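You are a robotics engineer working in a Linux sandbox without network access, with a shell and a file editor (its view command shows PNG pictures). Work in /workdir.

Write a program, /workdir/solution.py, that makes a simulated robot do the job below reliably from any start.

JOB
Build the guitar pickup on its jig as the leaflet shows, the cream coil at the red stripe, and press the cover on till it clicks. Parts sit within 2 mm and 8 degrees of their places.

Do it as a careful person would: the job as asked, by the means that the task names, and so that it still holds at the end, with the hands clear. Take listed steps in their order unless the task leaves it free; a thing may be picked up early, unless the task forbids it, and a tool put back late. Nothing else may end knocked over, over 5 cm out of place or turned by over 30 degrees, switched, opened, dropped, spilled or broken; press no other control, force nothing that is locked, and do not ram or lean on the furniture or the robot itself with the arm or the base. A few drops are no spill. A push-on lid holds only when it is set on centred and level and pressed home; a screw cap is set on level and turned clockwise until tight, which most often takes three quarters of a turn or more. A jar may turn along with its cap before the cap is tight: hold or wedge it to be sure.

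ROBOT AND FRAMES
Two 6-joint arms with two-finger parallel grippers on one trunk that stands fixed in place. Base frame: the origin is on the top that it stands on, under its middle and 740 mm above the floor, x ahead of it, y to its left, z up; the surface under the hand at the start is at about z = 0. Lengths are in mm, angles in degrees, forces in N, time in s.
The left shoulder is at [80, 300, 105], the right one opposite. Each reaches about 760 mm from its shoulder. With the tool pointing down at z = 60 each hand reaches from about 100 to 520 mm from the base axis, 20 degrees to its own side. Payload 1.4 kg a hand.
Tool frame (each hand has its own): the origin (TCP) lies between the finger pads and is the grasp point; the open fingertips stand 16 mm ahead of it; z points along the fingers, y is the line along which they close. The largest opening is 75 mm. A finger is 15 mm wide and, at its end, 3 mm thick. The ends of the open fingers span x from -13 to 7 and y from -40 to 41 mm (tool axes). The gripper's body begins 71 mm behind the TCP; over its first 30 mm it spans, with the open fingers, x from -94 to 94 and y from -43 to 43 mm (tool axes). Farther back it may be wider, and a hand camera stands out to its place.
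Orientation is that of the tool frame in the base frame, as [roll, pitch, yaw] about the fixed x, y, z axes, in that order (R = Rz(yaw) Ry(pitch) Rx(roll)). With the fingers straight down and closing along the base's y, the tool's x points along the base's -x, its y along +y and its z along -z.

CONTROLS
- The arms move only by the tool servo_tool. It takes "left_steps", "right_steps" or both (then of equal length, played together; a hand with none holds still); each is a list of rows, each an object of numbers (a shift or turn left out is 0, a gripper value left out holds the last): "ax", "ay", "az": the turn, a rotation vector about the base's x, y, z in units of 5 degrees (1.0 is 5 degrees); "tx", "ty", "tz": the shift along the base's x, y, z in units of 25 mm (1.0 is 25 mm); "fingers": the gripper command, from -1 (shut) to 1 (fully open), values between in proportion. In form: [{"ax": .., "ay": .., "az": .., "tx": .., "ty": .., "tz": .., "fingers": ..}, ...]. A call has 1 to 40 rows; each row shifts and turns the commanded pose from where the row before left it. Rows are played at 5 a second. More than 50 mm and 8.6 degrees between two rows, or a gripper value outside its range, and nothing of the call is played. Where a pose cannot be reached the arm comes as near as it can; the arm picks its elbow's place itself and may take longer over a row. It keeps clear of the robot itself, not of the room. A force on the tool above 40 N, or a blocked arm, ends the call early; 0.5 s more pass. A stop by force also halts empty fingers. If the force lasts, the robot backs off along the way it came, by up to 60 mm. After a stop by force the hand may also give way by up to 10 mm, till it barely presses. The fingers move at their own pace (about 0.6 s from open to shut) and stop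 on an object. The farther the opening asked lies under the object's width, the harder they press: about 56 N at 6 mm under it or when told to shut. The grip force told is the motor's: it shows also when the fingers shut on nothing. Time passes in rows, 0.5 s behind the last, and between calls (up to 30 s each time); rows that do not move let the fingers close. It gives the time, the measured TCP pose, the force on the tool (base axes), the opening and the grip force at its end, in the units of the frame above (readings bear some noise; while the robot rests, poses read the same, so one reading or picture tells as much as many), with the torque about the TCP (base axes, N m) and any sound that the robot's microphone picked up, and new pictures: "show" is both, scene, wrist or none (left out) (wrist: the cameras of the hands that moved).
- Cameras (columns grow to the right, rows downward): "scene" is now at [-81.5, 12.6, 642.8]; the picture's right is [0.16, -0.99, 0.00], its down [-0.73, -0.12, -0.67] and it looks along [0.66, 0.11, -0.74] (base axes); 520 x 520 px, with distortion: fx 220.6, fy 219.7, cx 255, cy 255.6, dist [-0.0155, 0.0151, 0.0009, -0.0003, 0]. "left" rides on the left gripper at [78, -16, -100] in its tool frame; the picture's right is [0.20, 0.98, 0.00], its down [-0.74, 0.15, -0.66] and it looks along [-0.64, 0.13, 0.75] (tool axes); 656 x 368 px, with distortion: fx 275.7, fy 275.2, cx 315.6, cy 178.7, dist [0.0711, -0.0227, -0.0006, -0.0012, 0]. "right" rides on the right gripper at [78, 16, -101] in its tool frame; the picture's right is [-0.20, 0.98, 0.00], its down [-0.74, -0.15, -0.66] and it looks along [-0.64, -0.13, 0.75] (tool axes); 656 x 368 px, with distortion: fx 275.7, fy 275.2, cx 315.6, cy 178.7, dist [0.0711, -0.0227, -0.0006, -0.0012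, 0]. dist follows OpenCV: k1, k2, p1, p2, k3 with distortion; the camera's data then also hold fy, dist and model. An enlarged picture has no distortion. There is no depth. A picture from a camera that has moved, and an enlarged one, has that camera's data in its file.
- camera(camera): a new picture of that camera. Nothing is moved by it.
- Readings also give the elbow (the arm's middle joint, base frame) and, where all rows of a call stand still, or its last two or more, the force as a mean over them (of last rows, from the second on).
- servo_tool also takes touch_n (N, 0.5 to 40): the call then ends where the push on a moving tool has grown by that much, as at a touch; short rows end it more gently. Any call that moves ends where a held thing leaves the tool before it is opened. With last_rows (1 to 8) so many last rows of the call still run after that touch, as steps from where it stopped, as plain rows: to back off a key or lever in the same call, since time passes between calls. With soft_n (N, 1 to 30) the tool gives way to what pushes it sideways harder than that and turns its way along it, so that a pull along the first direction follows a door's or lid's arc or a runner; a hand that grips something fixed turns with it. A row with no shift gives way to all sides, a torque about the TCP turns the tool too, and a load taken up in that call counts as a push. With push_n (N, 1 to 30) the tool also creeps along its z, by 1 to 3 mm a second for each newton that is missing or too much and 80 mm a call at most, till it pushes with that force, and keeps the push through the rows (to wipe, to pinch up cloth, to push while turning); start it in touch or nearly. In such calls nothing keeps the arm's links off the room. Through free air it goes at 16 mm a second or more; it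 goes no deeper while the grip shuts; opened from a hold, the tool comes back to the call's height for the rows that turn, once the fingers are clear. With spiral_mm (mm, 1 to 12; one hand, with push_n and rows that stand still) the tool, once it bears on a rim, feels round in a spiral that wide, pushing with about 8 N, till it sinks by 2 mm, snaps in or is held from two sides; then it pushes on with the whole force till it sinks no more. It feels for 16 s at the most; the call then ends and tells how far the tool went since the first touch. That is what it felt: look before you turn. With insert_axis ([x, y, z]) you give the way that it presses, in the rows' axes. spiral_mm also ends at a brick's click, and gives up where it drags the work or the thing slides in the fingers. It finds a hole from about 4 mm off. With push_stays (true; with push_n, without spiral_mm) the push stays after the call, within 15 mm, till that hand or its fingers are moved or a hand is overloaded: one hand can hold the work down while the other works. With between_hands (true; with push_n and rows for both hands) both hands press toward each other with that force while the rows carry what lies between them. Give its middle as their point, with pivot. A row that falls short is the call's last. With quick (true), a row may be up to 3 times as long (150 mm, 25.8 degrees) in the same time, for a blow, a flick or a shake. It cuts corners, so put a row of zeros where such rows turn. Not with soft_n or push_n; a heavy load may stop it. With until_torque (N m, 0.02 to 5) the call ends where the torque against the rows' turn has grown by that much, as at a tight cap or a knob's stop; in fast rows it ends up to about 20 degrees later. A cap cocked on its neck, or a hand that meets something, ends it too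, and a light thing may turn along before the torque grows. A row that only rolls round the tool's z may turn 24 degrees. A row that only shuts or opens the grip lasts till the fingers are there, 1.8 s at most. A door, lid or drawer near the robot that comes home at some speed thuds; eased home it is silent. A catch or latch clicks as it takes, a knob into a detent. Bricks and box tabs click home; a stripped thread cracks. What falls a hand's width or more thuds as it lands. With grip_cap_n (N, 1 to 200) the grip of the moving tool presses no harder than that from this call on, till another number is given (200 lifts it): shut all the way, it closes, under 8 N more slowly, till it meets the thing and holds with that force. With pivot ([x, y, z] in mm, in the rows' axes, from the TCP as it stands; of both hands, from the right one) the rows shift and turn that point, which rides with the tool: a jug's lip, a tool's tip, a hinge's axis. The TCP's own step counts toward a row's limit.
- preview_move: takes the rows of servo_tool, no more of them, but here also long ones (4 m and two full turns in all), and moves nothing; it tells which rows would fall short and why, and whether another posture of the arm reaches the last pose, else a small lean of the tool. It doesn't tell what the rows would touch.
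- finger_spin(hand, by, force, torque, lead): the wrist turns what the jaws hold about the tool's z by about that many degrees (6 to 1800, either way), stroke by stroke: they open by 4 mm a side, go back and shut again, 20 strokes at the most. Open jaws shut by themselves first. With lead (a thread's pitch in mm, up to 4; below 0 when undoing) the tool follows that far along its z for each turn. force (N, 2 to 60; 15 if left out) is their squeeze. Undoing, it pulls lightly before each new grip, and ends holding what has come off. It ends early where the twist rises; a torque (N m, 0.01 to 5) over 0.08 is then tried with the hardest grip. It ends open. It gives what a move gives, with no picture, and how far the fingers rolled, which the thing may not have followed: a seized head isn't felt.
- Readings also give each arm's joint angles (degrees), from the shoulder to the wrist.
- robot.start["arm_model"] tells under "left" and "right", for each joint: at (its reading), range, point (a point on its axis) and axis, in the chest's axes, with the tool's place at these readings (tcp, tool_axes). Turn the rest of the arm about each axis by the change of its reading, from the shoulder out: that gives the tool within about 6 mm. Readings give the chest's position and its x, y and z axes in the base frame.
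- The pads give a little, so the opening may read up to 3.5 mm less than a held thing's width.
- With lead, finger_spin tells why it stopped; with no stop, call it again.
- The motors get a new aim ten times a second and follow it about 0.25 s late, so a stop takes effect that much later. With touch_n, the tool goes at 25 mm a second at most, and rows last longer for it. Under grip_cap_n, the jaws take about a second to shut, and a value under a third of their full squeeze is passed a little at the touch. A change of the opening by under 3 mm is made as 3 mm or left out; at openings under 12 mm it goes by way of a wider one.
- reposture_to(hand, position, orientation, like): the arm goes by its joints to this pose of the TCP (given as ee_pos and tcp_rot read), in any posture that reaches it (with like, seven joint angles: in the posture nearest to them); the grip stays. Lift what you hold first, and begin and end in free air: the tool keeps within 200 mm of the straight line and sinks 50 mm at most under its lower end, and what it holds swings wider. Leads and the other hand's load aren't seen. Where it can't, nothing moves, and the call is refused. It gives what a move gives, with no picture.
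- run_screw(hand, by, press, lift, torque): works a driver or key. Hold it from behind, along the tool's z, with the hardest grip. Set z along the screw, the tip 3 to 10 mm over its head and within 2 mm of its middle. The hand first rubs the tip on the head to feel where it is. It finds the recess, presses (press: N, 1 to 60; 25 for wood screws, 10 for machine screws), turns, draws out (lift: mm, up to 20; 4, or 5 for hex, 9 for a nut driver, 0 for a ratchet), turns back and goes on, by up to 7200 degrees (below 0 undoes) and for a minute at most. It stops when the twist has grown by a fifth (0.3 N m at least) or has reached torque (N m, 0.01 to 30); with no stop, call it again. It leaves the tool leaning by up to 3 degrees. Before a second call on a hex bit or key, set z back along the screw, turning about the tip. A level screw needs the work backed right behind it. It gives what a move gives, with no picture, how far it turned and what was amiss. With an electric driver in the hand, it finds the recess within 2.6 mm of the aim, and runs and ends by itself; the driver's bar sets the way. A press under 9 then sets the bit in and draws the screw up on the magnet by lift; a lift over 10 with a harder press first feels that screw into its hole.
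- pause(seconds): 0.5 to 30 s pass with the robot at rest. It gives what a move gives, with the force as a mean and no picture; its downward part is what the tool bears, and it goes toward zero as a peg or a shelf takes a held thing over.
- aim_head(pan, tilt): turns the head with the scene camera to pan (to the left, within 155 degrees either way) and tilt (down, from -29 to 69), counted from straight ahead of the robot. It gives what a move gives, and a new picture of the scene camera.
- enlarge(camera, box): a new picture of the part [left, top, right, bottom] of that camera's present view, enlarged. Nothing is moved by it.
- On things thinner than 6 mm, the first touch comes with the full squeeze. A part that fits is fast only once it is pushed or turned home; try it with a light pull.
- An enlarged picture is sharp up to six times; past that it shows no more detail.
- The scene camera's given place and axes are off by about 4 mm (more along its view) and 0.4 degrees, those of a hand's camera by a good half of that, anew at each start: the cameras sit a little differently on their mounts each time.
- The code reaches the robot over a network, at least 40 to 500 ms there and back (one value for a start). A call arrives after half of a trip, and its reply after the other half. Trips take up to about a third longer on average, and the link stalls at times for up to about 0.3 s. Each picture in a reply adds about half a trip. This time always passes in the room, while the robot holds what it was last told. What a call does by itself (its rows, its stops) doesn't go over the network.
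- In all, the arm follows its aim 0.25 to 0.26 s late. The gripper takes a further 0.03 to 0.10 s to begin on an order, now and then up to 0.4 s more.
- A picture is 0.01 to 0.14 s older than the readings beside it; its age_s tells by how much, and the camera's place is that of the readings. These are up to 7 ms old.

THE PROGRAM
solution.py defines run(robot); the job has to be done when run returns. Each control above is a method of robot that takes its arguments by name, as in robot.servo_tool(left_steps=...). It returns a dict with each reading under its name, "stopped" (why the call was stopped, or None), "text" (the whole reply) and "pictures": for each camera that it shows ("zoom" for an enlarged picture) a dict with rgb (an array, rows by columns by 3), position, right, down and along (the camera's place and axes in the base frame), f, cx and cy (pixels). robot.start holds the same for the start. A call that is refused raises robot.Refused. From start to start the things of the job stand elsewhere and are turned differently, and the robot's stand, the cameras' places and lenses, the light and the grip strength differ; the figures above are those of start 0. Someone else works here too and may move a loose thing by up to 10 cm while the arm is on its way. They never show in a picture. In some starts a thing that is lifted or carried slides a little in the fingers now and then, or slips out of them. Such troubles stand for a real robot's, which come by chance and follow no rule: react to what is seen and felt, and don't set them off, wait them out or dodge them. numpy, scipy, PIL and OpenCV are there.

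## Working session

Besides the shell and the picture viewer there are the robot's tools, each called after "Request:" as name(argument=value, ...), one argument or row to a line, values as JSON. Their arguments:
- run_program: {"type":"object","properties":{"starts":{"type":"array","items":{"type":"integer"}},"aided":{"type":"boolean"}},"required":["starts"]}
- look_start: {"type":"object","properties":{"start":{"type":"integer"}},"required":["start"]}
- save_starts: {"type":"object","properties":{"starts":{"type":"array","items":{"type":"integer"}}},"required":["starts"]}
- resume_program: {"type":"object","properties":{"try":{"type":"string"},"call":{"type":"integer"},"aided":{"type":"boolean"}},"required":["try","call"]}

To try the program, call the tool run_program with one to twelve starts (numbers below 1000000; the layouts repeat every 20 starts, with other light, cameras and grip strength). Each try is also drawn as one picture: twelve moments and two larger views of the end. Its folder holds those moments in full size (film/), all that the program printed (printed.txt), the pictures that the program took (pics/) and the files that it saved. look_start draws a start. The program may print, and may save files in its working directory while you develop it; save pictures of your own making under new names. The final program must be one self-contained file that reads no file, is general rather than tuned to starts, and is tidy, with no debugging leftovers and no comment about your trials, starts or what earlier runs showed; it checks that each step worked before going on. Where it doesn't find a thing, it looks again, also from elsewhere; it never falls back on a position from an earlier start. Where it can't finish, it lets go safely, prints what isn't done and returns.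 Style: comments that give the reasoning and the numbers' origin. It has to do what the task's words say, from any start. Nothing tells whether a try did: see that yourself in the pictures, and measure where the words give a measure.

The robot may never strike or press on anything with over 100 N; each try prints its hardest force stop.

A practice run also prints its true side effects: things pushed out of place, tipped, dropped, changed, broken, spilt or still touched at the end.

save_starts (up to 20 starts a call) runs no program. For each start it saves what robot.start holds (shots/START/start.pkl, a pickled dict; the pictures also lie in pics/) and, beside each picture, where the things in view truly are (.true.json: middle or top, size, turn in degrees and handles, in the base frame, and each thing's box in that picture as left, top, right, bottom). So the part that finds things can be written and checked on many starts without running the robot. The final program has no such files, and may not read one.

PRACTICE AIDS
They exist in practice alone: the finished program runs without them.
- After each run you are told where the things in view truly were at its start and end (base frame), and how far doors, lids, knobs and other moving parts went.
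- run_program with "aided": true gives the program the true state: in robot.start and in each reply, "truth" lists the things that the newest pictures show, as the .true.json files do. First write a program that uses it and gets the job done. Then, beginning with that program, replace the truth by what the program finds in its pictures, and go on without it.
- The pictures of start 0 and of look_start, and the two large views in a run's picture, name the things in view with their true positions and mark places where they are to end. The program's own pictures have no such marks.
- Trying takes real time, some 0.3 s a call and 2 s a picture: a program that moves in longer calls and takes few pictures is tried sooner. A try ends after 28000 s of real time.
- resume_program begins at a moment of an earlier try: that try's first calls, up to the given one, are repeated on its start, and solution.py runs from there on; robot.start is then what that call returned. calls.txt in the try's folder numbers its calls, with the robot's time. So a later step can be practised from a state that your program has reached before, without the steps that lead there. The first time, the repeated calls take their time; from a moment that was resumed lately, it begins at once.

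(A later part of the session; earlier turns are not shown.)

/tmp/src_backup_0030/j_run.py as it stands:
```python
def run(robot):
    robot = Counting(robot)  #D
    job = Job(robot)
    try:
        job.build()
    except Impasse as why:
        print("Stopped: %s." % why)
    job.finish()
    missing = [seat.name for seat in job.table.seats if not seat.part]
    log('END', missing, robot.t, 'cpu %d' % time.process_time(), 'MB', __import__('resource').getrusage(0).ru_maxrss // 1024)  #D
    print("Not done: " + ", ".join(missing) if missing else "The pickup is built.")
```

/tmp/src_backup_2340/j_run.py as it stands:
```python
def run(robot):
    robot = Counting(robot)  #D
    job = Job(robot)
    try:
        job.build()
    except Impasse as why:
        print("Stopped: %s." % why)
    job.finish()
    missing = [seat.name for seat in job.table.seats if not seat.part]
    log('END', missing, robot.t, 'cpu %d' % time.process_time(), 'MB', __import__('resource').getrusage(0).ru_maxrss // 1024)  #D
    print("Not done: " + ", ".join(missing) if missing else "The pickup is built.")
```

```bash
cd /workdir; sed -n 1,360p dev/src/i_job.py
```

```text
# ---------------------------------------------------------------- the work

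SAFE = 72.0     # travelling height of the hand's lowest point: the finished pickup stands 51 mm high
PATIENCE = 3600   # seconds after which the job is given up: four times what it takes
PARKED = np.array([-75.0, 0, 100, 80, 90, 0])   # folded, and swung outward
# The joints that may take up an error, the finest first: the wrist's have short levers and little play.
TEAMS = ([YAW], [PITCH], [PITCH, YAW], [PITCH, YAW, ROLL], [ELBOW, PITCH, YAW, ROLL], [BASE, PITCH, YAW, ROLL],
         [BASE, ELBOW, PITCH, YAW, ROLL])


class Impasse(Exception):
    """There is no way to go on."""


def shows_poorly(part, T):
    """A hand that is to take a fallen pole looks along it, so that it is faint and may seem to stand; a hand
    that leans may have a board's edge in the way."""
    return fallen(part) or part.kind is POLE and angle(T[:3, 2], -EZ) > 20


class Course:
    """A frame that rides on the tool and the frame in the room that it is to meet, both from poses().

    span is the lever with which an error in yaw counts, 0 for a round thing."""

    def __init__(self, arm, poses, span):
        self.arm, self.poses, self.span = arm, poses, span

    def height(self):
        link, goal = self.poses()
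        return (self.arm.T @ link)[2, 3] - goal[2, 3]

    def rise(self):
        link, goal = self.poses()
        q = self.arm.q + self.arm.bias
        end = self.arm.solve(goal @ inv(link), q)
        return self.arm.rise(q if end is None else end, link)

    def crossing(self, height):
        """The true joint angles at which the way down passes that height over the goal."""
        link, goal = self.poses()
        q, v = self.arm.q + self.arm.bias, self.rise()
        for _ in range(3):
            q = q - v * ((self.arm.chain(q)[0] @ link)[2, 3] - goal[2, 3] - height)
        return q

    def go(self, height, **how):
        """A short way is left to the shoulder alone: it mends the shoulder's own slip, along the same arc."""
        dq = self.crossing(height) - self.arm.q - self.arm.bias
        if abs(self.height() - height) < 3.5 and not dq[ELBOW]:
            dq[PITCH] = 0
        self.arm.nudge(dq, together=True, **how)

    def correction(self, aim, play, slant):
        """(miss, joint steps that mend it). The miss is 1 at play mm aside or slant degrees of tilt."""
        link, goal = self.poses()
        T, J = self.arm.chain(self.crossing(aim))
        J = np.r_[J[:3] + np.radians(cross(J[3:].T, T[:3, :3] @ link[:3, 3])).T, J[3:]]
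        along = J @ self.rise()
        W = np.array([1 / play, 1 / play, 0, 1 / slant, 1 / slant, np.radians(self.span) / play])
        e = offset(goal, T @ link)
        if not self.span:
            e[3:] = np.degrees(cross((T @ link)[:3, 2], goal[:3, 2]))
        A, b = W[:, None] * (J - np.outer(along, J[2]) / along[2]), W * e
        for team in TEAMS:
            dq = np.zeros(6)
            dq[team] = np.linalg.solve(A[:, team].T @ A[:, team] + 0.01 * np.eye(len(team)), A[:, team].T @ b)
            left = b - A @ dq
            if norm(left[[0, 1, 5]]) < 0.55 and norm(left[3:5]) < 0.85:
                break
        miss = max(norm(b[[0, 1, 5]]), norm(b[3:5]))
        log('   error', e[[0, 1, 3, 4, 5]], 'h %.1f miss %.2f' % (self.height(), miss))  #D
        return miss, np.where(np.abs(dq) * norm(A.T) > 0.15, dq, 0)


class Job:
    def __init__(self, robot):
        self.robot, self.table = robot, Table()
        self.arms = [Arm(robot, hand) for hand in ("left", "right")]
        self.view, self.screens = None, []    # the last picture, and what may hide things in it
        self.stale, self.astray = True, None  # whether the map has to be made anew; the seat whose part is on its way
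        self.failed, self.asides = [], []     # the tool's poses in failed grips; where parts have been set aside
        # A picture that makes no sense can upset the arithmetic; like any trouble, that calls for another try.
        self.mishaps = Trouble, robot.Refused, ValueError, LookupError, cv2.error

    # ------------------------------------------------------------ looking

    def survey(self, lacking=None):
        """Maps the table with the scene camera, from another head pose if the first doesn't show it."""
        for arm in self.arms:
            self.park(arm)
        for pan, tilt in ((0, 60), (12, 52), (-12, 66)):
            wide = View(self.robot.aim_head(pan=pan, tilt=tilt)["pictures"]["scene"])
            top = overhead([View(self.robot.enlarge(camera="scene", box=box)["pictures"]["zoom"])
                            for box in tiles_of(wide)])
            dump('survey', self, wide, top)  #D
            if self.table.map(wide, top, lacking):
                self.stale = False
                return
        raise Trouble("the jig and the two boards are not in sight")

    def look(self, arm, points=None, least=0, near=(), sought=None):
        """Takes a picture round the points, or a wide one, and corrects the held part, the arm and the
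        near things by it. A sought thing, whose place is less sure, is searched for in it."""
        view = self.view = arm.picture(points, least)
        shown = [thing for thing in self.table.things() if view.shows(thing)]
        screens = self.screens = [(body, 0.7) for body in arm.blind] + [(thing, 0.2) for thing in shown]
        state = freeze(self, arm, view, near, sought)  #D
        if arm.held:
            self.look_in_hand(arm, view, screens)
        plate = self.table.seats[0]
        if plate.part in near:   # the jig's pins hold it within 0.5 mm, but its parallel edges could let the fit creep
            plate.part.T = plate.T
        marks = [thing for thing in shown if thing.steady] + list(near)
        # A board's corner alone leaves the distance open; the size of big parts settles it.
        extras = [thing for thing in shown if points is None and thing.carrier is None and thing not in marks
                  and thing.kind in (BASEPLATE, BOBBIN, COVER) and view.sees(thing.p)][:3]
        free = {thing: thing.cov for thing in list(near) + extras}
        priors, cov = {body: body.T for body in [arm, *shown, *near]}, arm.J @ arm.doubt @ arm.J.T
        for wider in (1, 6, None):
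            if wider is None:
                snap(view, marks, screens, state, fit)  #D
                raise Trouble("the jig or a board is not where it was")
            fit = seek(view, arm, wider * cov, marks + extras, screens, free)
            # A true fit confirms 0.6 to 0.9 of the fixtures' edges.
            if sum(fit.count[thing] * (fit.share[thing] - 0.42) for thing in marks if thing.steady) > -4:
                break
            log('   POOR', shares(fit))  #D
            for body, T in priors.items():
                body.T = T
        if sought:
            prior = sought.T
            seek(view, sought, sought.cov + spread(1.5, 0.5), [sought], screens)
            fit = Fit({arm: cov, sought: sought.cov} | free, [(view, body, screens) for body in marks + [sought]],
                      (4, 3, 2.5, 2), priors | {sought: prior})
        before = arm.bias  #D
        arm.trust(fit.cov[arm])
        if sum(count * fit.share[thing] for thing, count in fit.count.items() if thing.kind is not POLE) > 30:
            arm.anchor = arm.bias
        elif np.abs(arm.bias - arm.anchor).max() > 4:   # a lone pole is too faint a guide to be followed far
            arm.bias = arm.anchor
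            raise Trouble("the hand has lost its bearings")
        log('   look', least, 'dbias', arm.bias - before, shares(fit), 'sd', np.sqrt(np.diag(fit.cov[arm]))[:3])  #D
        if points is None: log('   bias', arm.hand, arm.q.round(), arm.bias)  #D
        snap(view, list(fit.count) + ([arm.held] if arm.held else []), screens, state, fit)  #D
        for thing in extras:
            thing.T = priors[thing]
        # While it lies open on the jig, a baseplate that is in its place fits by 0.6 or more.
        bare, jig = len(self.table.seated()) < 5, self.table.fixtures[0]
        if bare and min(fit.count[plate.part], fit.count[jig]) > 100 and fit.share[plate.part] < 0.3 < fit.share[jig] / 2:
            for seat in self.table.seats:
                seat.part = None
            self.astray = plate
            raise Trouble("the baseplate has been knocked out of its place")
        if points is None:
            arm.doubt += np.eye(6) * 0.25 ** 2   # a wide picture can mistake edges that lie 2 mm apart
            # Where one fixture fits poorly, it has been pushed a little, and is mapped anew after this move.
            self.stale |= any(fit.count[thing] > 60 and fit.share[thing] < 0.52 for thing in self.table.fixtures)
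        return fit

    def look_in_hand(self, arm, view, screens):
        """Fits the held part close to where it was taken; where that fits worse than before, it has slid."""
        part, R, y = arm.held, both(arm.T[:3, :3]), arm.T[:3, 1]
        tight = R @ np.diag(np.square([0.2, 0.15, 0.25, 1.0, 1.5, 1.0])) @ R.T
        # It may sink between the pads by some millimetres, or swivel on them by some degrees.
        sinks = 2.5 * np.r_[EZ - y[2] * y, 0, 0, 0]
        swivels = 8 * np.r_[np.radians(cross(y, part.p - carry(arm.T, (TIP - 3) * EZ))), y]
        loose = 3 * tight + np.outer(sinks, sinks) + np.outer(swivels, swivels)
        fit = Fit({part: tight}, [(view, part, screens)], priors={part: arm.T @ arm.taken})
        share, link = fit.share[part], part.link
        log('   held', offset(part.link, arm.taken), round(share, 2), int(fit.count[part]))  #D
        if share < 0.8 * max(part.share, 0.7 * (part.kind is POLE)):   # a pole may have been half hidden when taken
            fit = seek(view, part, loose, [part], screens)
            log('   slid?', offset(part.link, arm.taken), round(fit.share[part], 2), int(fit.count[part]))  #D
            # A true slide mends the fit by 0.25 or more. A swivel along the line of sight can by chance, too.
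            if fit.share[part] > max(0.6, share + 0.18 + 0.012 * norm(offset(part.link, arm.taken)[3:])):
                log('   SLID')  #D
                arm.taken, part.share = part.link, fit.share[part]
            else:
                part.link = link

    def refine(self, arm, part):
        """Takes a close picture of the part; tells whether a big one is in it about where it was thought."""
        before = part.T
        fit = self.look(arm, part.p + circle(part.shape.radius + 14, 0), 280, sought=None if part.kind is POLE else part)
        if fit.share[part] > 0.55:
            part.checked, part.sure = True, 1.0
            log('  found', nm(part), offset(part.T, before), round(fit.share[part], 2))  #D
        else:
            part.T = before
        return fit.share[part] > 0.55

    def confirm(self, arm, part):
        """Finds the part anew with the camera of the hand that hovers over it, and the big parts beside it,
        which the fingers have to pass. One that isn't there is struck off the map, unless it has been seen
        from close by and is now half hidden, or is a pole, which may show but faintly."""
        self.look(arm)
        for other in self.table.neighbours(part):
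            if other.kind is not POLE and not other.checked and self.view.sees(other.p, 30):
                self.refine(arm, other)
        if self.refine(arm, part) or part.checked and shows_poorly(part, arm.T):
            return True
        before = part.T  #D
        dump('inspect', self, arm, part)  #D
        seen = self.table.revise(self.view, part.kind, part.p, 25, arm.blind)
        log('  revised', part in seen, offset(part.T, before), [(p.colour, round(p.sure, 2), round(getattr(p, 'value', 0), 2)) for p in seen])  #D
        snap(self.view, seen, ())  #D
        if part in seen or part.checked and (part.kind is POLE or share_in_sight(self.view, part, self.screens) < 0.65):
            return True
        self.table.strike(part)
        return False

    def locate(self, part, seat):
        """Fits the part to the last picture: in the seat, or else standing out of it or tipped. Tells whether
        it is there in one of these ways."""
        screens = [screen for screen in self.screens if screen[0] is not part]
        if part.kind is POLE:
            starts = [(raised(seat.T, h), spread(0.15, 0.7, 1, 0.8)) for h in (0, 2.5, 5, 7.5, 10, 12.5)]
        else:
            tips = [(k * roll, 0, 0) for roll in (8, 18) for k in SIGNS] + [(0, k * pitch, 0) for pitch in (3, 7) for k in SIGNS]
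            starts = [(seat.T, spread(0.5, 0.7, 1, 0.3))]
            for T in (seat.T @ pose(turn(tip)) for tip in tips):
                sunk = part.shape.corners[:, 2].min() - (part.shape.corners @ T[2, :3]).min()
                starts.append((raised(T, sunk), spread(1.2, 5, 2, 1)))
        results = []
        for part.T, cov in starts:
            share = Fit({part: cov}, [(self.view, part, screens)], (5, 4, 3, 2.5, 2)).share[part]
            log('     locate', offset(part.T, seat.T), round(share, 2))  #D
            # A part that is askew has more ways to fit by chance.
            results.append((share + 0.07 * (not results), share, part.T))
        _, share, part.T = max(results, key=lambda result: result[0])
        part.cov = spread(0.7, 2, 1.5, 0.5)
        snap(self.view, [part], self.screens)  #D
        log('  PLACED', offset(part.T, seat.T), round(share, 2))  #D
        if part.kind is not POLE or share > 0.55 and not seat.holds(part):
            return share > 0.5 and seat.colour in (None, colour_of(self.view, part, screens))
        # Of a seated pole little more shows than of the hole's own rim, so the colours have to agree. They can't
        # tell alone: a pole that stands before the hole mirrors the flange.
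        seated, part.T = seat.holds(part) and share > 0.42, seat.T
        if grazes(self.view, seat):
            return seated and share > 0.6
        if not seated or covered(self.view, seat, screens):
            for found in detect(self.view, POLE, [part.p + 11 * EZ], 22, self.table.resting([part]), 1,
                                self.table.clutter, self.view.carrier.blind):
                log('  COVERED', found.p - part.p, found.T[2, 2], found.sure, found.colour)  #D
                if not seat.holds(found) and seat.error(found)[0] < 25:
                    part.T = found.T
                    return True
        return seated and filling(self.view, seat, screens) in (seat.colour, "glare")

    def recount(self):
        """Opens those seats again whose holes the last picture shows to be empty."""
        for seat in self.table.seats:
            if seat.kind is POLE and seat.part and filling(self.view, seat, self.screens) == "copper":
                log('EMPTY AGAIN', self.table.seats.index(seat))  #D
                seat.part, self.table.empty = None, []

    def inspect(self, seat):
        """Looks at the pickup from above for a part that has gone astray, and may have fallen on it or into place."""
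        arm = self.hover(seat.T[:3, 3])
        if arm is None:
            return
        self.look(arm, None, 0, seat.supports())
        self.look(arm, carry(self.table.fixtures[0].T, rect(130, 90, 40)), 200, seat.supports())
        dump('astray', self, arm, seat)  #D
        self.recount()
        for like in self.table.open_seats(seat.name):
            part = Thing(seat.kind, like.T)
            part.colour, part.checked = seat.colour, True
            if self.locate(part, like):
                self.table.loose = [other for other in self.table.loose
                                    if other.kind is not part.kind or norm(other.p - part.p) > 10] + [part]
                self.table.accept(part, like)
                return
        if self.table.open_seats(seat.name):
            self.table.revise(self.view, seat.kind, seat.T[:3, 3], 50, arm.blind)

    def sweep(self, kind, cell):
        """Searches a square of the table with a hand's camera."""
        if arm := self.hover(cell):
            self.look(arm)
            self.look(arm, cell + circle(70, 0), 300)
            dump('sweep', self, arm, cell)  #D
            seen = self.table.revise(self.view, kind, cell, 55, arm.blind)
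            log('SWEEP', cell, [(p.colour, p.p, round(p.sure, 2)) for p in seen])  #D

    # ------------------------------------------------------------ moving

    def outline(self, arm, opening=None):
        """Points on the hand and on what it holds, in tool axes."""
        X = hand_points(max(arm.opening, opening or 0))[0]
        return np.r_[X, carry(arm.held.link, arm.held.shape.corners)] if arm.held else X

    def lifted(self, arm, q, X):
        """These joint angles, with the hand raised till its lowest point is at the travelling height."""
        for _ in range(12):
            lack = SAFE - carry(arm.chain(q)[0], X)[:, 2].min()
            if lack < 1:
                break
            q = q + min(lack, 15) * arm.rise(q)
        return q

    def travel(self, arm, goal, opening=None, then=()):
        """Goes up and over, to the travelling height above these true joint angles. Where the leaflet or the
        robot is in the way, the arm folds for the swing."""
        for other in self.arms:
            if other is not arm and not then:
                self.park(other)
        X = self.outline(arm, opening)
        a, b = self.lifted(arm, arm.q + arm.bias, X), self.lifted(arm, goal, X)

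        def room(q):
            return min(clearance(carry(arm.chain(q)[0], X), self.table.walls).min(), arm.room(q))

        ways = []
        for fold in (0, 0.3, 0.6, 1):
            c, d = (q + fold * (PARKED - q) * [0, 1, 1, 1, 0, 0] for q in (a, b))
            over = [self.lifted(arm, q, X) for q in np.linspace(c, d, 9)]
            ways.append((min(room(q) for q in over), over[::2]))
            if ways[-1][0] > min(11, room(a) - 1, room(b) - 1):
                break
        if fold: log('FOLDED', [round(way[0]) for way in ways])  #D
        arm.follow([a, *max(ways, key=lambda way: way[0])[1], b, *then], opening)

    def park(self, arm):
        """Folds the arm and swings it outward, out of the scene camera's and the other arm's way."""
        if np.abs(arm.q - PARKED).max() > 10:
            self.travel(arm, np.r_[arm.q[BASE], PARKED[1:]], then=[PARKED])

    def hover(self, place, axis=None):
        """Brings the nearest hand that gets there over the place, open, for a look; if it can, the camera looks
        across the axis. Gives its arm, or None."""
        X = hand_points(OPEN)[0]
        for arm in sorted(self.arms, key=lambda arm: norm(arm.points[BASE] - place)):
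            out = (place - arm.points[BASE]) * [1, 1, 0]
            yaw = heading(out)
            across = 0 if axis is None else np.clip((heading(axis) - yaw) % 180 - 90, -65, 65)
            for twist, lean, back in ((across, 0, 0), (0, 0, 0), (0, 15, 20), (0, -20, -15), (0, 25, 60), (0, -30, -40)):
                T = pose(tool_down(yaw + twist, lean), place * [1, 1, 0] - back * unit(out) + (SAFE + TIP + 4) * EZ)
                q = arm.posture(T)
                if q is not None and q[ELBOW] > 14 and min(arm.room(q), clearance(carry(T, X), self.table.walls).min()) > 11:
                    self.travel(arm, q, OPEN)
                    return arm
        return None

    def steer(self, course, hover, aim, play, slant, look):
        """Brings the course's way down true, hover mm over its goal. The readings guide the joints, but
        only a picture ends it. Gives up where a big miss does not shrink."""
        arm, blind, misses = course.arm, 1, []
        for _ in range(60):
            miss, dq = course.correction(aim, play, slant)
            height = course.height()
            placed = -1.5 < height - hover < 3.5
            if blind and (miss * play < 2.5 and placed or blind > 2):
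                look()
                blind = 0
                continue
            if miss < 1 and placed:
                return True
            blind += 1
```

```bash
cd /workdir; sed -n 360,700p dev/src/i_job.py; cat dev/src/j_run.py
```

```text
            blind += 1
            # The elbow raises or lowers the hand by 5 mm a degree, so it needs room underneath.
            room = 6 if dq[ELBOW] or miss * play > 4 else 0
            if height < hover - 1.5 + room / 2 or miss < 1:
                course.go(hover + 0.5 + room)
                continue
            misses.append(miss * play)
            if len(misses) > 4 and min(misses[-4:]) > max(5, 0.7 * misses[-5]):
                break
            climb = hover + 0.5 + room - height - arm.J[2] @ dq
            arm.nudge(dq + course.rise() * climb * (not -2.5 - room < climb < 1.5))
        return False

    def settle(self, course, height, within):
        """Goes to that height, and tells whether the way down was free. The shoulder sticks and slips by
        1.5 mm, so a long way is aimed short."""
        band, left = course.arm.band.copy(), [course.height() - height]
        while abs(left[-1]) > within and len(left) < 7:
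            course.go(height + (1.6 - within) * (left[-1] > 4), pace=0.6)
            left.append(course.height() - height)
        if min(left) > within:
            course.arm.band = band   # something bears, which is no friction to be learned
        return min(left) <= within

    def bear_down(self, course):
        """Goes down slowly, aiming 3.5 mm under the goal, till the part bears on something."""
        for k in range(4):
            before = course.height()
            course.go(-3.5, pace=0.4, learn=False)
            if course.height() < -0.3 or k and before - course.height() < 0.4:
                break

    # ------------------------------------------------------------ taking and placing

    def take(self, part, grip):
        """Closes the hand, which hovers over the part, on it."""
        arm = grip.arm
        # A lying pole's highlight would draw a loose fit aside.
        shift = 0.35 if fallen(part) else 0.7
        part.cov = spread(shift, 0.5, 1.0, 0.15) if lies_flat(part.T) else spread(shift, 1.5, 1.0, 0.5)
        course, fits = Course(arm, lambda: (TIPS, part.T @ grip.link @ TIPS), 25), []

        def look(least=280):
            return self.look(arm, np.r_[part.corners(), carry(part.T @ grip.link, [TIP * EZ])], least, [part])

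        def watch():
            """The part's fit stays about as good as it was, unless the part is moved or knocked over."""
            fit = look()
            if fit.count[part] > 15:
                fits.append(fit.share[part])
                if fits[-1] < (0.6 * max(fits) if max(fits) > 0.55 else 0.25 * (part.kind is not POLE)):
                    raise Trouble("the part is no longer there")

        depth = part.corners()[:, 2].max() - course.poses()[1][2, 3]
        for _ in range(3):
            if not self.steer(course, depth + 7, 0, 0.9, 2.5, watch):
                raise Trouble("the hand does not come over the part")
            self.settle(course, 0, grip.slack)
            watch()
            self.settle(course, 0, grip.slack + 0.3)
            if course.correction(0, 2.5, 6)[0] < 1 and course.height() < grip.slack + 1:
                break
            log('AGAIN')  #D
            course.go(depth + 8)
        else:
            raise Trouble("the fingers do not come down round the part")
        arm.grip(0)
        log('  closed', arm.opening, grip.width)  #D
        # The pads give, so that the opening reads 1 to 2 mm under the width.
        if not max(1.5, grip.width - 3.5) < arm.opening < grip.width + 1.5:
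            if arm.opening < 1.5 and sum(norm(T[:3, 3] - arm.p) < 25 for T in self.failed) > 1:
                self.table.strike(part)
            arm.grip(grip.opening)
            raise Trouble("the fingers have not closed on the part")
        part.T = arm.T @ grip.settled(part, inv(arm.T) @ part.T)
        part.cov = spread(0.4, 1.0, 1.0, 0.2)
        part.share, part.origin = look(200).share[part], part.T
        if part.share < 0.6:   # a faint part doesn't keep the fit from drifting off the fingers' middle
            part.T = arm.T @ grip.settled(part, inv(arm.T) @ part.T)
        part.ride(arm)
        arm.held, arm.taken, arm.width = part, part.link, arm.opening
        log('  link', offset(part.link, inv(grip.link)), round(part.share, 2))  #D

    def bring(self, arm, goals, leniences):
        """Carries the held part over the best of the goals, and gives that."""
        part = arm.held
        for lenience in leniences:
            best = best_place(arm, part.kind, inv(part.link), arm.width + 1, goals, self.table.bodies(), lenience)
            if best:
                break
        else:
            raise Trouble("there is no way to set the part down")
        if lenience: log('LENIENT', lenience)  #D
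        _, goal, alike = best
        arm.taken = part.link = part.link @ inv(alike)
        self.travel(arm, arm.posture(goal @ inv(part.link)))
        return goal

    def release(self, arm):
        """Opens the fingers 2.5 mm to each side of the part and draws them up clear of it."""
        part, arm.held = arm.held, None
        part.ride(None)
        if arm.adrift:   # after a press, the hand would shoot down as it opens
            arm.resync()
        arm.grip(min(OPEN, arm.width + 6.5))
        # With one finger over the other, the part may have come to lie on the lower one.
        out = np.linalg.solve(arm.J, np.r_[-arm.T[:3, 2], 0, 0, 0])
        arm.nudge(22 * (out if abs(arm.T[2, 1]) > 0.3 else arm.rise(arm.q + arm.bias, TIPS)), pace=1.2, together=True)

    def spare_goals(self, arm):
        """Where the held part may be set down; a pole best where a hand takes it with ease from there to its seat."""
        part, bodies = arm.held, self.table.bodies()
        # A place that has been tried before has not helped.
        goals = [(goal, cost + 3 * repeats(goal, self.asides)) for goal, cost in self.table.spare_places(part)]
        goals = sorted(goals + [(part.origin, 16)], key=lambda goal: goal[1])
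        seats = [seat for seat in self.table.seats if seat.takes(part) and seat.parent.part and not seat.part]
        for goal, cost in goals if seats and part.kind is POLE else ():
            if cost < 5 and best_place(arm, POLE, inv(part.link), arm.width + 1, [(goal, 0)], bodies):
                # Standing a lying pole up takes a grip that costs 4.8, and 7 in all at the best.
                grip = plan(self.arms, Thing(POLE, goal), seats[0].goals(), bodies, (), dearest=4.9)
                if grip and grip.total < 7.6:
                    return [(goal, -3)] + goals
        return goals

    def set_aside(self, arm):
        """Sets the held part down on free ground."""
        part = arm.held
        goal = self.bring(arm, self.spare_goals(arm), (0, 1, 3, 50))
        self.asides.append(goal)
        log('ASIDE', goal[:3, 3], goal[2, :3])  #D
        self.look(arm)
        course = Course(arm, lambda: (part.link, goal), 0 if part.kind is POLE else 15)
        self.steer(course, 12, 0, 2.0, 3.0, lambda: self.look(arm))
        self.settle(course, 0.3, 1.0)
        self.release(arm)
        part.T, part.cov, part.checked = pose(levelled(goal[:3, :3]), part.p), spread(4, 1.5, 5, 2), False
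        part.T = (Relief(self.table.resting([part])).landings(part, part.p + EZ) + [part.T])[0]

    def place(self, arm, seat):
        """Sets the held part into its seat. One that comes to lie askew stays a loose part."""
        part = arm.held
        drop = self.bring(arm, seat.goals(), (0, 0.8, 1.6))[2, 3] - seat.T[2, 3]
        foot = at(z=part.shape.corners[:, 2].min())
        course = Course(arm, lambda: (part.link @ foot, seat.T @ foot), 0 if part.kind is POLE else part.kind.half[0])
        near = seat.supports()
        self.look(arm, None, 0, near)

        def look():
            return self.look(arm, np.r_[part.corners(), carry(seat.parent.part.T, rect(84, 36, 0))], 200, near)

        arm.clicked = False
        for _ in range(4):
            if not self.steer(course, seat.hover, seat.aim, seat.play, 2.0 if part.kind is POLE else 1.3, look):
                raise Trouble("the part does not come over its place")
            if seat.colour == "cream":
                part.colour = colour_of(self.view, part, self.screens)
                if not seat.takes(part):
                    raise Trouble("this is the other coil")
            # A pole that stops short stands on the hole's rim, however low it seems to be.
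            stuck = drop > 0 and not self.settle(course, drop, 1.3)
            if not drop:
                self.bear_down(course)
            arm.doubt += np.eye(6) * 0.15 ** 2
            look()
            course.correction(drop, 1, 1)  #D
            if not stuck and course.height() < seat.caught and (part.kind is not COVER or self.press(arm)):
                break
            log('NOT IN')  #D
            ray, off = unit(part.p - self.view.p), MOUTH - 0.3 - course.height()
            if part.kind is POLE and 0.9 < abs(off) < 4.5 and ray[2] < -0.6:
                # Its foot is on the coil, which tells what a picture can't: its place along the line of sight.
                part.T = nudged(part.T, np.r_[off * ray / ray[2], 0, 0, 0])
                arm.taken = part.link
            if arm.adrift:
                arm.resync()
            course.go(seat.hover + 1)
        else:
            raise Trouble("the part does not go in")
        if part.kind is COVER:   # the click has told that it is home
            part.T = seat.T
            self.table.accept(part, seat)
            return self.release(arm)
        self.release(arm)
        arm.grip(OPEN)   # narrow fingers can hide the part
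        part.T = seat.T
        look()
        dump('placed', self, arm, part, seat)  #D
        self.recount()
        if not self.locate(part, seat):
            raise Trouble("the part is not to be seen in its place")
        self.table.accept(part, seat)
        if part.kind is POLE and not self.table.open_seats(seat.name):   # the step is done if a second view agrees
            self.inspect(seat)

    def press(self, arm):
        """Presses the held cover down, ever harder, till it clicks; a push fit takes 24 N at the most."""
        for force in (10, 20, 30):
            try:
                arm.adrift = True
                arm.play([arm.aim] * 8, push_n=force, push_stays=True)
            except Trouble:
                if not arm.clicked:
                    raise
            if arm.clicked:
                break
        return arm.clicked

    # ------------------------------------------------------------ the whole job

    def source(self, seat):
        """The parts that may be for this seat. Where there are none, the scene camera searches all the table, then
        the hands' cameras do square by square, from the part's board and the jig outward; all that twice."""
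        board, jig = self.table.board_of(seat.kind).p, seat.T[:3, 3]
        cells = sorted(cells_round(board, 4), key=lambda cell: min(norm(cell - board), norm(cell - jig) + 100))
        while not (parts := self.table.candidates(seat)):
            log('SEARCH', seat.searches, len(cells))  #D
            rounds, step = divmod(seat.searches, len(cells) + 1)
            seat.searches += 1
            if rounds == 2:
                raise Impasse("no %s is to be found" % seat.name)
            if step:
                self.sweep(seat.kind, cells[step - 1])
            else:
                self.table.empty = [] if rounds else self.table.empty
                self.survey(seat.kind)
        return parts

    def choose(self, seat):
        """(part, grip, whether it goes straight to the seat) for the next move; no grip asks for a closer look.

        What has fallen on the jig comes first. Where no grip serves both for taking and for placing, the
        part is only set aside in a better pose; where none takes it, its nearest neighbour is."""
        parts = self.table.intruders()[:1] or self.source(seat)
        options = [(part, True, 0) for part in parts if seat.takes(part) and (part.kind is POLE or abs(part.T[2, 2]) > 0.7)]
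        options += [(part, False, 0) for part in parts + self.table.neighbours(parts[0])]
        for part, direct, lenience in options + [(part, False, by) for by in (0.8, 1.8) for part in parts]:
            goals = seat.goals() if direct else self.table.spare_places(part)
            grip = plan(self.arms, part, goals, self.table.bodies(), self.failed, lenience)
            if grip and not part.checked and shows_poorly(part, part.T @ grip.link):
                return part, None, direct
            if grip or not (direct or part.checked):
                return part, grip, direct
        raise Trouble("no grip takes the " + seat.name)

    def fill(self, seat):
        """One move toward filling the seat."""
        part, grip, direct = self.choose(seat)
        before = part.T
        if grip:
            arm = grip.arm
            log('grip', nm(part), part.p, part.T[2, :3], direct, arm.hand, 'cost %.1f' % grip.cost, grip.width, grip.opening, 'tool', (part.T @ grip.link)[:3, 1:3].T.ravel())  #D
            # A leaning hand sees the part only from back along its own axis.
            T = part.T @ grip.link
            q = arm.posture(T @ at(z=-60)) if angle(T[:3, 2], -EZ) > 12 else None
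            self.failed.append(T)
            self.travel(arm, arm.posture(T) if q is None or arm.room(q) < 10 else q, grip.opening)
            self.failed.pop()
        elif not (arm := self.hover(part.p, part.T[:3, 2] if fallen(part) else None)):
            return self.table.strike(part)
        if not grip: log('NO GRIP; inspecting', part.p)  #D
        if not self.confirm(arm, part) or self.table.accept(part, seat) or not grip or direct and not seat.takes(part):
            return
        T = part.T @ grip.link
        if norm(offset(part.T, before)[3:]) > 8 or pose_cost(arm, T, grip.opening, self.table.bodies(), grip.lenience + 0.4) is None:
            log('REPLAN')  #D
            return
        self.failed.append(T)
        self.take(part, grip)
        self.failed.pop()
        self.astray = seat
        if direct:
            self.place(arm, seat)
        else:
            self.set_aside(arm)
        self.astray = None

    def free(self, arm):
        """Gets the arm in hand again after a stop, and sets down what it still holds."""
        if arm.adrift:
            arm.resync()
        if arm.held and arm.holds():
            self.set_aside(arm)
        elif arm.held:
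            self.table.loose.remove(arm.held)
            arm.held, self.table.empty = None, []

    def recover(self):
        """After trouble: frees the hands, maps the table anew, and looks for a lost part on the jig."""
        for arm in self.arms:
            self.free(arm)
        if self.stale:
            self.survey()
        if self.astray:
            self.astray.searches = 0
            self.inspect(self.astray)
            self.astray = None

    def attempt(self, step, *arguments):
        """Takes the step, and tells whether it went without trouble."""
        try:
            step(*arguments)
        except self.mishaps as trouble:
            log('TROUBLE', trouble, 'call', self.robot.n, '' if isinstance(trouble, Trouble) else 'CRASH ' + __import__('traceback').format_exc())  #D
            print("Trouble: %s." % trouble)
            self.stale = True
            return False
        return True

    def build(self):
        for arm in self.arms:
            self.attempt(arm.calibrate)
        if not any(self.attempt(self.survey) for _ in range(3)):
            raise Impasse("the table can't be mapped")
        while seat := next((seat for seat in self.table.seats if not seat.part), None):
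            log('==', self.table.seats.index(seat), seat.name, 'try', seat.tries, 'call', self.robot.n, 't', self.robot.t, 'cpu %d' % time.process_time())  #D
            save(self, 's%d_%d.pkl' % (self.table.seats.index(seat), seat.tries), self.robot)  #D
            seat.tries += 1
            if seat.tries > 60 or max(arm.time for arm in self.arms) > PATIENCE:
                raise Impasse("the %s does not go into its place" % seat.name)
            if self.stale or self.astray:
                self.attempt(self.recover)
            else:
                self.attempt(self.fill, seat)

    def withdraw(self, arm):
        """Sets down what the hand still holds, and folds the arm away."""
        self.free(arm)
        self.park(arm)

    def finish(self):
        for arm in self.arms:
            if not any(self.attempt(self.withdraw, arm) for _ in range(3)):
                print("The %s arm can't be folded away." % arm.hand)
def run(robot):
    robot = Counting(robot)  #D
    job, report = Job(robot), "The pickup is built."
    try:
        job.build()
    except Impasse as why:
        missing = [seat.name for seat in job.table.seats if not seat.part] or ["everything"]
        report = "Stopped, for %s. Not done: %s." % (why, ", ".join(missing))
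    job.finish()
    log('END', report, robot.t, 'cpu %d' % time.process_time(), 'MB', __import__('resource').getrusage(0).ru_maxrss // 1024)  #D
    print(report)
```

```bash
cd /workdir; grep -n "preview" dev/src/* | head; for d in runs/036_* runs/035_* runs/034_*; do echo $d $(grep -a "END" $d/log.txt | tail -1 | cut -c1-120) "|" $(grep -a "^.*== " $d/log.txt | tail -1 | cut -c1-90); done; cat dev/dev_solution.py; cat dev/head.txt; cat dev/build.py
```

```text
dev/src/d_arm.py:89:        the camera's mast. The distances were fitted to what preview_move allows; they hold for the read angles."""
runs/036_start23 END The pickup is built. 802.5 cpu 94 MB 440 | == 18 cover try 0 call 572 t 756.2 cpu 92
runs/036_start25 END The pickup is built. 924.9 cpu 116 MB 451 | == 18 cover try 0 call 600 t 853.4 cpu 113
runs/036_start26 END Stopped, for no spacer is to be found. Not done: spacer, cream coil, black coil, silver pole, silver pole, silver po | == 3 spacer try 8 call 685 t 1082.5 cpu 166
runs/036_start31 | == 17 gold pole try 3 call 791 t 1202.6 cpu 182
runs/036_start37 END The pickup is built. 1109.1 cpu 158 MB 456 | == 18 cover try 0 call 710 t 1060.6 cpu 156
runs/036_start39 END The pickup is built. 1065.6 cpu 116 MB 453 | == 18 cover try 0 call 685 t 1012.2 cpu 114
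runs/035_start11 | == 17 gold pole try 2 call 817 t 1415.8 cpu 215
runs/035_start12 END [] 942.1 cpu 105 MB 427 | == 18 cover try 0 call 537 t 876.8 cpu 102
runs/035_start13 END [] 1263.1 cpu 165 MB 475 | == 18 cover try 0 call 766 t 1196.2 cpu 163
runs/035_start14 END [] 1318.5 cpu 223 MB 472 | == 18 cover try 0 call 918 t 1259.2 cpu 220
runs/035_start15 END [] 904.0 cpu 170 MB 431 | == 18 cover try 0 call 547 t 851.4 cpu 168
runs/035_start18 END [] 1086.5 cpu 189 MB 460 | == 18 cover try 0 call 689 t 1030.0 cpu 186
runs/034_start2 END [] 1340.3 cpu 161 MB 494 | == 18 cover try 0 call 774 t 1258.3 cpu 158
runs/034_start4 END [] 1043.8 cpu 161 MB 446 | == 18 cover try 0 call 591 t 987.5 cpu 159
runs/034_start5 END ['gold pole', 'cover'] 1558.6 cpu 336 MB 461 | == 17 gold pole try 3 call 837 t 1369.4 cpu 302
runs/034_start6 END [] 1280.2 cpu 216 MB 474 | == 18 cover try 0 call 779 t 1227.0 cpu 213
runs/034_start7 END [] 772.1 cpu 107 MB 449 | == 18 cover try 0 call 575 t 723.7 cpu 104
runs/034_start9 END [] 1177.0 cpu 214 MB 502 | == 18 cover try 0 call 789 t 1115.8 cpu 210
import sys, signal; sys.path.insert(0,'/workdir/dev')
import lib
def run(robot):
    def bark(*a): raise lib.Watchdog('ALARM')
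    try: signal.signal(signal.SIGALRM, bark); signal.alarm(lib.LIMIT+120)
    except Exception as e: lib.log('no alarm', e)
    try: lib.run(robot)
    except lib.Watchdog as w:
        import traceback; lib.log('WATCHDOG', w, traceback.format_exc()[-900:])
    except Exception:
        import traceback; lib.log('CRASH', traceback.format_exc()); raise
"""Builds a guitar pickup on its jig, in the leaflet's order: baseplate, magnet, two spacers, the cream coil at the
red stripe and the black one, six silver poles in the cream coil, six gold ones in the black, and the cover.

The scene camera maps the table by fitting edge models of the parts to its pictures. The arms' readings are
millimetres and degrees off, so the hand's camera finds the hand's true pose from the jig and the boards before
each fine move. Each part is looked at before it is taken, in the fingers and in its place; when a step fails, the
table is mapped anew and the step is tried again.
"""
import glob,re,sys
out=[open('/workdir/dev/head.txt').read().rstrip()]
for f in sorted(glob.glob('/workdir/dev/src/*.py')):
    out.append('\n'.join(l for l in open(f).read().rstrip().split('\n') if not l.endswith('#D')))
s=out[0]+'\n'+'\n\n\n'.join(out[1:])+'\n'
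assert not re.search(r'\b(log|snap|dump|save|freeze)\(',s.replace('np.log(','')),re.findall(r'.*\b(?:log|snap|dump|save|freeze)\(.*',s)
compile(s,'solution.py','exec')
open(sys.argv[1] if len(sys.argv)>1 else '/workdir/solution.py','w').write(s);print(s.count('\n'),'lines')
```

```bash
cd /workdir; cat dev/src/d_arm.py; cat ev.sh
```

```text
# ---------------------------------------------------------------- an arm

JOINTS = [0, 1, 3, 4, 5, 6]   # the readings' third joint is a dummy
BASE, SHOULDER, ELBOW, PITCH, YAW, ROLL = range(6)
OPEN = 75.0
DOUBT = 1.5                   # degrees by which a joint's reading is off, where nothing more is known
MAST = np.array([10, 0])      # where the scene camera's mast stands


class Trouble(Exception):
    """A step did not work; the table has to be looked over before the next try."""


def tool_down(yaw=0.0, lean=0.0):
    """Fingers down, closing along the base's y turned by yaw; a lean above 0 lowers the camera."""
    return turn([0, 0, 180 + yaw]) @ turn([180, 0, 0]) @ turn([0, -lean, 0])


def row_of(d):
    return dict(zip(("tx", "ty", "tz", "ax", "ay", "az"), d / np.repeat([25, 5], 3)))


class Arm(Body):
    """One arm, driven joint by joint. T is the tool's true pose, as well as it is known.

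    The true joint angles differ from the read ones by bias, which the hand's camera keeps up to date."""

    def __init__(self, robot, hand):
        super().__init__(np.eye(4))
        self.robot, self.hand = robot, hand
        model, chest = robot.start["arm_model"][hand], np.array(robot.start["chest position"]).round()
        self.axes = unit(np.array(model["axis"])[JOINTS])
        self.points = np.array(model["point"])[JOINTS] + chest
        self.zero, self.limits = np.array(model["at"])[JOINTS], np.array(model["range"])[JOINTS]
        self.home = pose(Rotation.from_matrix(np.array(model["tool_axes"]).T).as_matrix(), model["tcp"] + chest)
        self.bias, self.doubt = np.zeros(6), np.eye(6) * DOUBT ** 2
        self.anchor = self.bias   # the bias that the last good landmarks gave
        # The friction bands in degrees: [for a push, for a pulse][going up in angle, going down][joint].
        self.band = np.tile([[[0.7, 1.4, 0.9, 0.7, 0.7, 0.7]], [[0.8, 1.8, 1.0, 0.8, 0.8, 0.75]]], (1, 2, 1))
        self.fingers = [Body(np.eye(4), shape, self) for shape in FINGERS]
        self.blind = self.fingers + [Body(np.eye(4), PALM, self)]   # what of the hand is in its camera's way
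        self.held, self.taken, self.width, self.pictures = None, None, 0.0, 0
        self.adrift, self.clicked = False, False
        self.q = np.array(robot.start[hand + "_joint angles"])[JOINTS]
        self.note(robot.start)
        self.aim = self.q.copy()
        self.lens = View(robot.start["pictures"][hand])
        self.told_mount = inv(self.chain(self.q)[0]) @ self.lens.told
        self.mount = self.told_mount

    def frames(self, q):
        """The tool's pose at these joint angles, and each joint's axis and a point on it."""
        T, axes, points = np.eye(4), [], []
        for axis, point, by in zip(self.axes, self.points, q - self.zero):
            axes.append(T[:3, :3] @ axis)
            points.append(carry(T, point))
            R = turn(axis * by)
            T = T @ pose(R, point - R @ point)
        return T @ self.home, np.array(axes), np.array(points)

    def chain(self, q):
        """The tool's pose at these joint angles, and its nudge per degree of each joint."""
        T, axes, points = self.frames(q)
        return T, np.r_[np.radians(cross(axes, T[:3, 3] - points)).T, axes.T]

    def solve(self, T, q):
        """The joint angles near q that give pose T, or None."""
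        for _ in range(25):
            now, J = self.chain(q)
            step = np.linalg.lstsq(J, offset(T, now), rcond=1e-5)[0]
            q = q + step * min(1.0, 25 / max(np.abs(step).max(), 1e-9))
            if np.abs(step).max() < 2e-3:
                return q if norm(offset(T, now)) < 0.1 else None
        return None

    def posture(self, T, margin=3.0):
        """True joint angles for pose T with the elbow up and that margin to all limits, or None."""
        out = T[:2, 3] - self.points[BASE, :2]
        q = np.array([heading(out) * self.axes[BASE, 2], 20, 90, 60, 90, 0])
        now, J = self.chain(q)
        q[5] = np.clip(offset(T, now)[3:] @ J[3:, 5], -150, 150)
        q = self.solve(T, q)
        if q is None or np.minimum(q - self.bias - self.limits[:, 0], self.limits[:, 1] - q + self.bias).min() < margin:
            return None
        return q

    def room(self, q):
        """How far the arm is from where the robot would stop it, to keep clear of its upper arm, its column and
        the camera's mast. The distances were fitted to what preview_move allows; they hold for the read angles."""
        T, _, points = self.frames(q - self.bias)
        upper, column = points[[SHOULDER, ELBOW]], points[BASE] * [1, 1, 0] + np.outer((0, 70), EZ)
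        body, nose, camera, tcp = carry(T, [(-44, 0, -50), (-44, 0, 0), (78, self.mount[1, 3], -160), (0, 0, 0)])
        return min(beside(body, *upper) - 115, beside(nose, *upper) - 92, beside(camera, *upper) - 77,
                   beside(body, *column) - 146, beside(tcp, *column) - 96, norm(body[:2] - MAST) - 146,
                   beside(MAST, *points[[ELBOW, PITCH], :2]) - 120)

    def note(self, reply):
        """Takes a reply's readings. The pose is read finer than the joint angles, so they come from it."""
        h, before = self.hand, self.q
        R = Rotation.from_euler("xyz", reply[h + "_tcp_rot"], degrees=True).as_matrix()
        self.q = np.array(reply[h + "_joint angles"])[JOINTS]
        self.read(pose(R, reply[h + "_ee_pos"]))
        self.opening, self.time = reply[h + "_grip_width"], reply["t"]
        heard = " ".join(line for line in reply["text"].splitlines() if line.startswith("heard"))
        self.clicked |= "snap" in heard or "click" in heard
        if heard: log('HEARD', heard)  #D
        for side, finger in zip(SIGNS, self.fingers):
            finger.link = at(y=side * max(self.opening, 0) / 2)
        # The bias drifts with the posture; the readings are good to 0.06 degrees; the base's gears have play.
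        gone = np.abs(self.q - before)
        self.doubt += np.eye(6) * (min(0.012 * gone.max(), 0.6) ** 2 + 0.05 ** 2)
        self.doubt[BASE, BASE] += (0.3 * (gone[BASE] > 0.15) + min(0.012 * gone[BASE], 0.6)) ** 2
        return reply

    def read(self, T):
        q = self.solve(T, self.q)
        self.q = self.q if q is None else q
        self.T, self.J = self.chain(self.q + self.bias)

    def play(self, aims, opening=None, **options):
        """One row for each of these joint aims, or more where a row would be too long."""
        rows, ends, todo = [], [self.aim], [q.clip(self.limits[:, 0] + 0.3, self.limits[:, 1] - 0.3) for q in aims[::-1]]
        while todo:
            d = offset(self.chain(todo[-1])[0], self.chain(ends[-1])[0])
            if norm(d[:3]) > 49 or norm(d[3:]) > 8.5:
                todo.append((todo[-1] + ends[-1]) / 2)
            else:
                ends.append(np.array(todo.pop()))
                rows.append(row_of(d))
        if opening is not None:
            rows[0]["fingers"] = 2 * opening / OPEN - 1
        for k in range(0, len(rows), 40):
            reply = self.note(self.robot.servo_tool(**{self.hand + "_steps": rows[k:k + 40]}, **options))
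            self.aim = ends[min(k + 40, len(rows))]
            # Friction leaves a joint 3 degrees off at the most; more means that the robot has held it back.
            if reply["stopped"]:
                log('STOPPED', reply['stopped'], self.opening, reply[self.hand + '_force'], self.q - self.aim)  #D
                self.resync()
                raise Trouble(reply["stopped"])
            if np.abs(self.q - self.aim).max() > 5 and not self.adrift:
                log('ASTRAY', self.q, self.q - self.aim, self.room(self.q + self.bias))  #D
                # Rows may not get it out again, so it goes back by its joints, some rows along the way it came.
                self.resync(ends[max(0, norm(np.array(ends) - self.q).argmin() - 4)])
                raise Trouble("the arm has not followed")
        if self.held and not self.holds():
            raise Trouble("the part has slipped out")
        return reply

    def holds(self):
        return self.opening > self.width / 2

    def steps(self, a, b, shift=35.0, spin=7.5):
        """Joint aims from a to b, about that many mm and degrees apart at the most."""
        d = self.chain((a + b) / 2)[1] @ (b - a)
        n = int(max(1, np.ceil(max(norm(d[:3]) / shift, norm(d[3:]) / spin, np.abs(b - a).max() / 11))))
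        return [a + (b - a) * k / n for k in range(1, n + 1)]

    def resync(self, back=None):
        """A stopped call leaves the motors' aim unknown. An absolute move sets it, to the present posture
        unless one to go back to is given and can be reached."""
        for q in [back] * (back is not None) + [self.q]:
            T, self.aim = self.chain(q)[0], q.copy()
            angles = Rotation.from_matrix(T[:3, :3]).as_euler("xyz", degrees=True)
            try:
                self.note(self.robot.reposture_to(hand=self.hand, position=T[:3, 3].tolist(),
                                                  orientation=angles.tolist(), like=np.insert(q, 2, 0).tolist()))
            except self.robot.Refused:
                log('RESYNC REFUSED')  #D
                self.adrift = True
            else:
                self.adrift = False
                return

    def lead(self, way, brief=False):
        """How far the aim has to lead each joint, the way that it is to go, before friction lets go."""
        return np.sign(way) * self.band[np.broadcast_to(brief, 6).astype(int), (way < 0).astype(int), range(6)]

    def follow(self, path, opening=None):
        """Goes through these true joint angles, with the aim leading by most of the friction."""
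        aims, before = [], self.q
        for q in path:
            q = q - self.bias
            way = np.where(np.abs(q - before) > 0.3, q - before, 0)
            aims += [step + 0.8 * self.lead(way) for step in self.steps(before, q)]
            before = q
        return self.play(aims + [aims[-1], before], opening)

    def nudge(self, dq, pace=0.8, learn=True, together=False):
        """Moves the joints by dq, pace degrees a row. A joint follows a brief pulse by half of what exceeds
        its friction band and a longer push by all of it; the bands are learned from what nudges achieve."""
        q, brief = self.q, np.abs(dq) < 0.55
        if together:
            brief[:] = brief.all()
        # A joint that is to stay keeps its aim, or it would creep on under its load.
        start, lead = np.where(dq, q, self.aim), self.lead(dq, brief)
        end = start + dq + (dq != 0) * (self.band[0, 0] - self.band[0, 1]) / 2
        n = 0 if brief.all() else int(np.ceil(np.abs(dq).max() / pace))
        aims = [start + ~brief * (lead + dq * min(1, k / n)) for k in range(1, n + 2) if n]
        if dq[brief].any():
            aims.append(np.where(brief, start + lead + 2 * dq, end))
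        reply = self.play(aims + [end])
        short = (dq - (self.q - q)) * np.sign(dq) * np.where(brief, 2, 1)
        for j in np.flatnonzero(dq) if learn else ():
            k = int(brief[j]), int(dq[j] < 0), j
            self.band[k] = np.clip(self.band[k] + np.clip(0.5 * short[j], -0.3, 0.3), 0.2, 3.0 if j == SHOULDER else 2.0)
        log('   nudge', dq, 'got', self.q - q);note_band(self, q, dq, brief, lead, learn)  #D
        return reply

    def grip(self, opening, **options):
        return self.play([self.aim] * 3, opening, **options)

    def trust(self, cov):
        """Takes over the pose T that a picture has corrected, with twice its covariance: older pictures fade."""
        q = self.solve(self.T, self.q + self.bias)
        if q is not None:
            back = np.linalg.inv(self.J)
            sizes, ways = np.linalg.eigh(2 * back @ cov @ back.T)
            self.bias, self.doubt = q - self.q, ways * sizes.clip(1e-6, DOUBT ** 2) @ ways.T
        self.T, self.J = self.chain(self.q + self.bias)

    def rise(self, q, link=np.eye(4)):
        """Joint steps that lift a point of the hand by 1 mm. The shoulder does it alone where its arc is
        steep, for the other joints then stay stuck and the path is known; else the wrist helps. Close to
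        the base the shoulder has no lever, and the hand backs off along its own axis."""
        T, J = self.chain(q)
        J = np.r_[J[:3] + np.radians(cross(J[3:].T, T[:3, :3] @ link[:3, 3])).T, J[3:]]
        out = (T[:3, 3] - self.points[BASE]) * [1, 1, 0]
        radial, v = unit(out) @ J[:3], np.zeros(6)
        if norm(out) < 140:
            team = [SHOULDER, ELBOW, PITCH]
            v[team] = np.linalg.solve([radial[team], J[2, team], np.ones(3)], [unit(out) @ T[:3, 2] / T[2, 2], 1, 0])
        else:
            team, slope = [SHOULDER, PITCH], radial[SHOULDER] / J[2, SHOULDER]
            v[team] = np.linalg.solve([radial[team], J[2, team]], [slope if abs(slope) < 0.33 else 0, 1])
        return np.where(np.abs(v) < 1e-6, 0, v)

    def picture(self, points=None, least=110):
        """An enlarged picture round these points; all of the view without any."""
        self.lens.T = self.T @ self.mount
        view = View(self.robot.enlarge(camera=self.hand, box=self.lens.box(points, least))["pictures"]["zoom"])
        # Where the camera is told to sit on the hand is averaged, for each reading is noisy by 0.3 mm.
        self.pictures += 1
        told = inv(self.chain(self.q)[0]) @ view.told
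        self.told_mount = nudged(self.told_mount, offset(told, self.told_mount) / min(self.pictures + 1, 25))
        self.read(view.told @ inv(self.told_mount))
        view.carrier, view.link = self, self.mount
        return view

    def calibrate(self):
        """Finds how the camera sits on the hand (off by 2.5 mm, 0.25 degrees) from the open fingers."""
        view = self.picture(carry(self.T, np.r_[rect(30, 96, -12, x=-9), rect(14, 90, TIP + 4)]))
        fit = seek(view, view, spread(2.5, 0.25), self.fingers, ())
        log('mount', self.hand, offset(view.link, self.told_mount), [round(fit.share[f], 2) for f in self.fingers])  #D
        if min(fit.share[finger] for finger in self.fingers) < 0.3:
            raise Trouble("the %s camera does not show its fingers" % self.hand)
        self.mount = view.link
#!/bin/bash
# events of a run
./lg.sh $1 '^   \(nudge\|error\|look\|held\|bias\|slid\)\|snap\|^  \(link\|closed\|found\)\|^fixtures\|^ *locate' | cut -c1-${2:-170}
```

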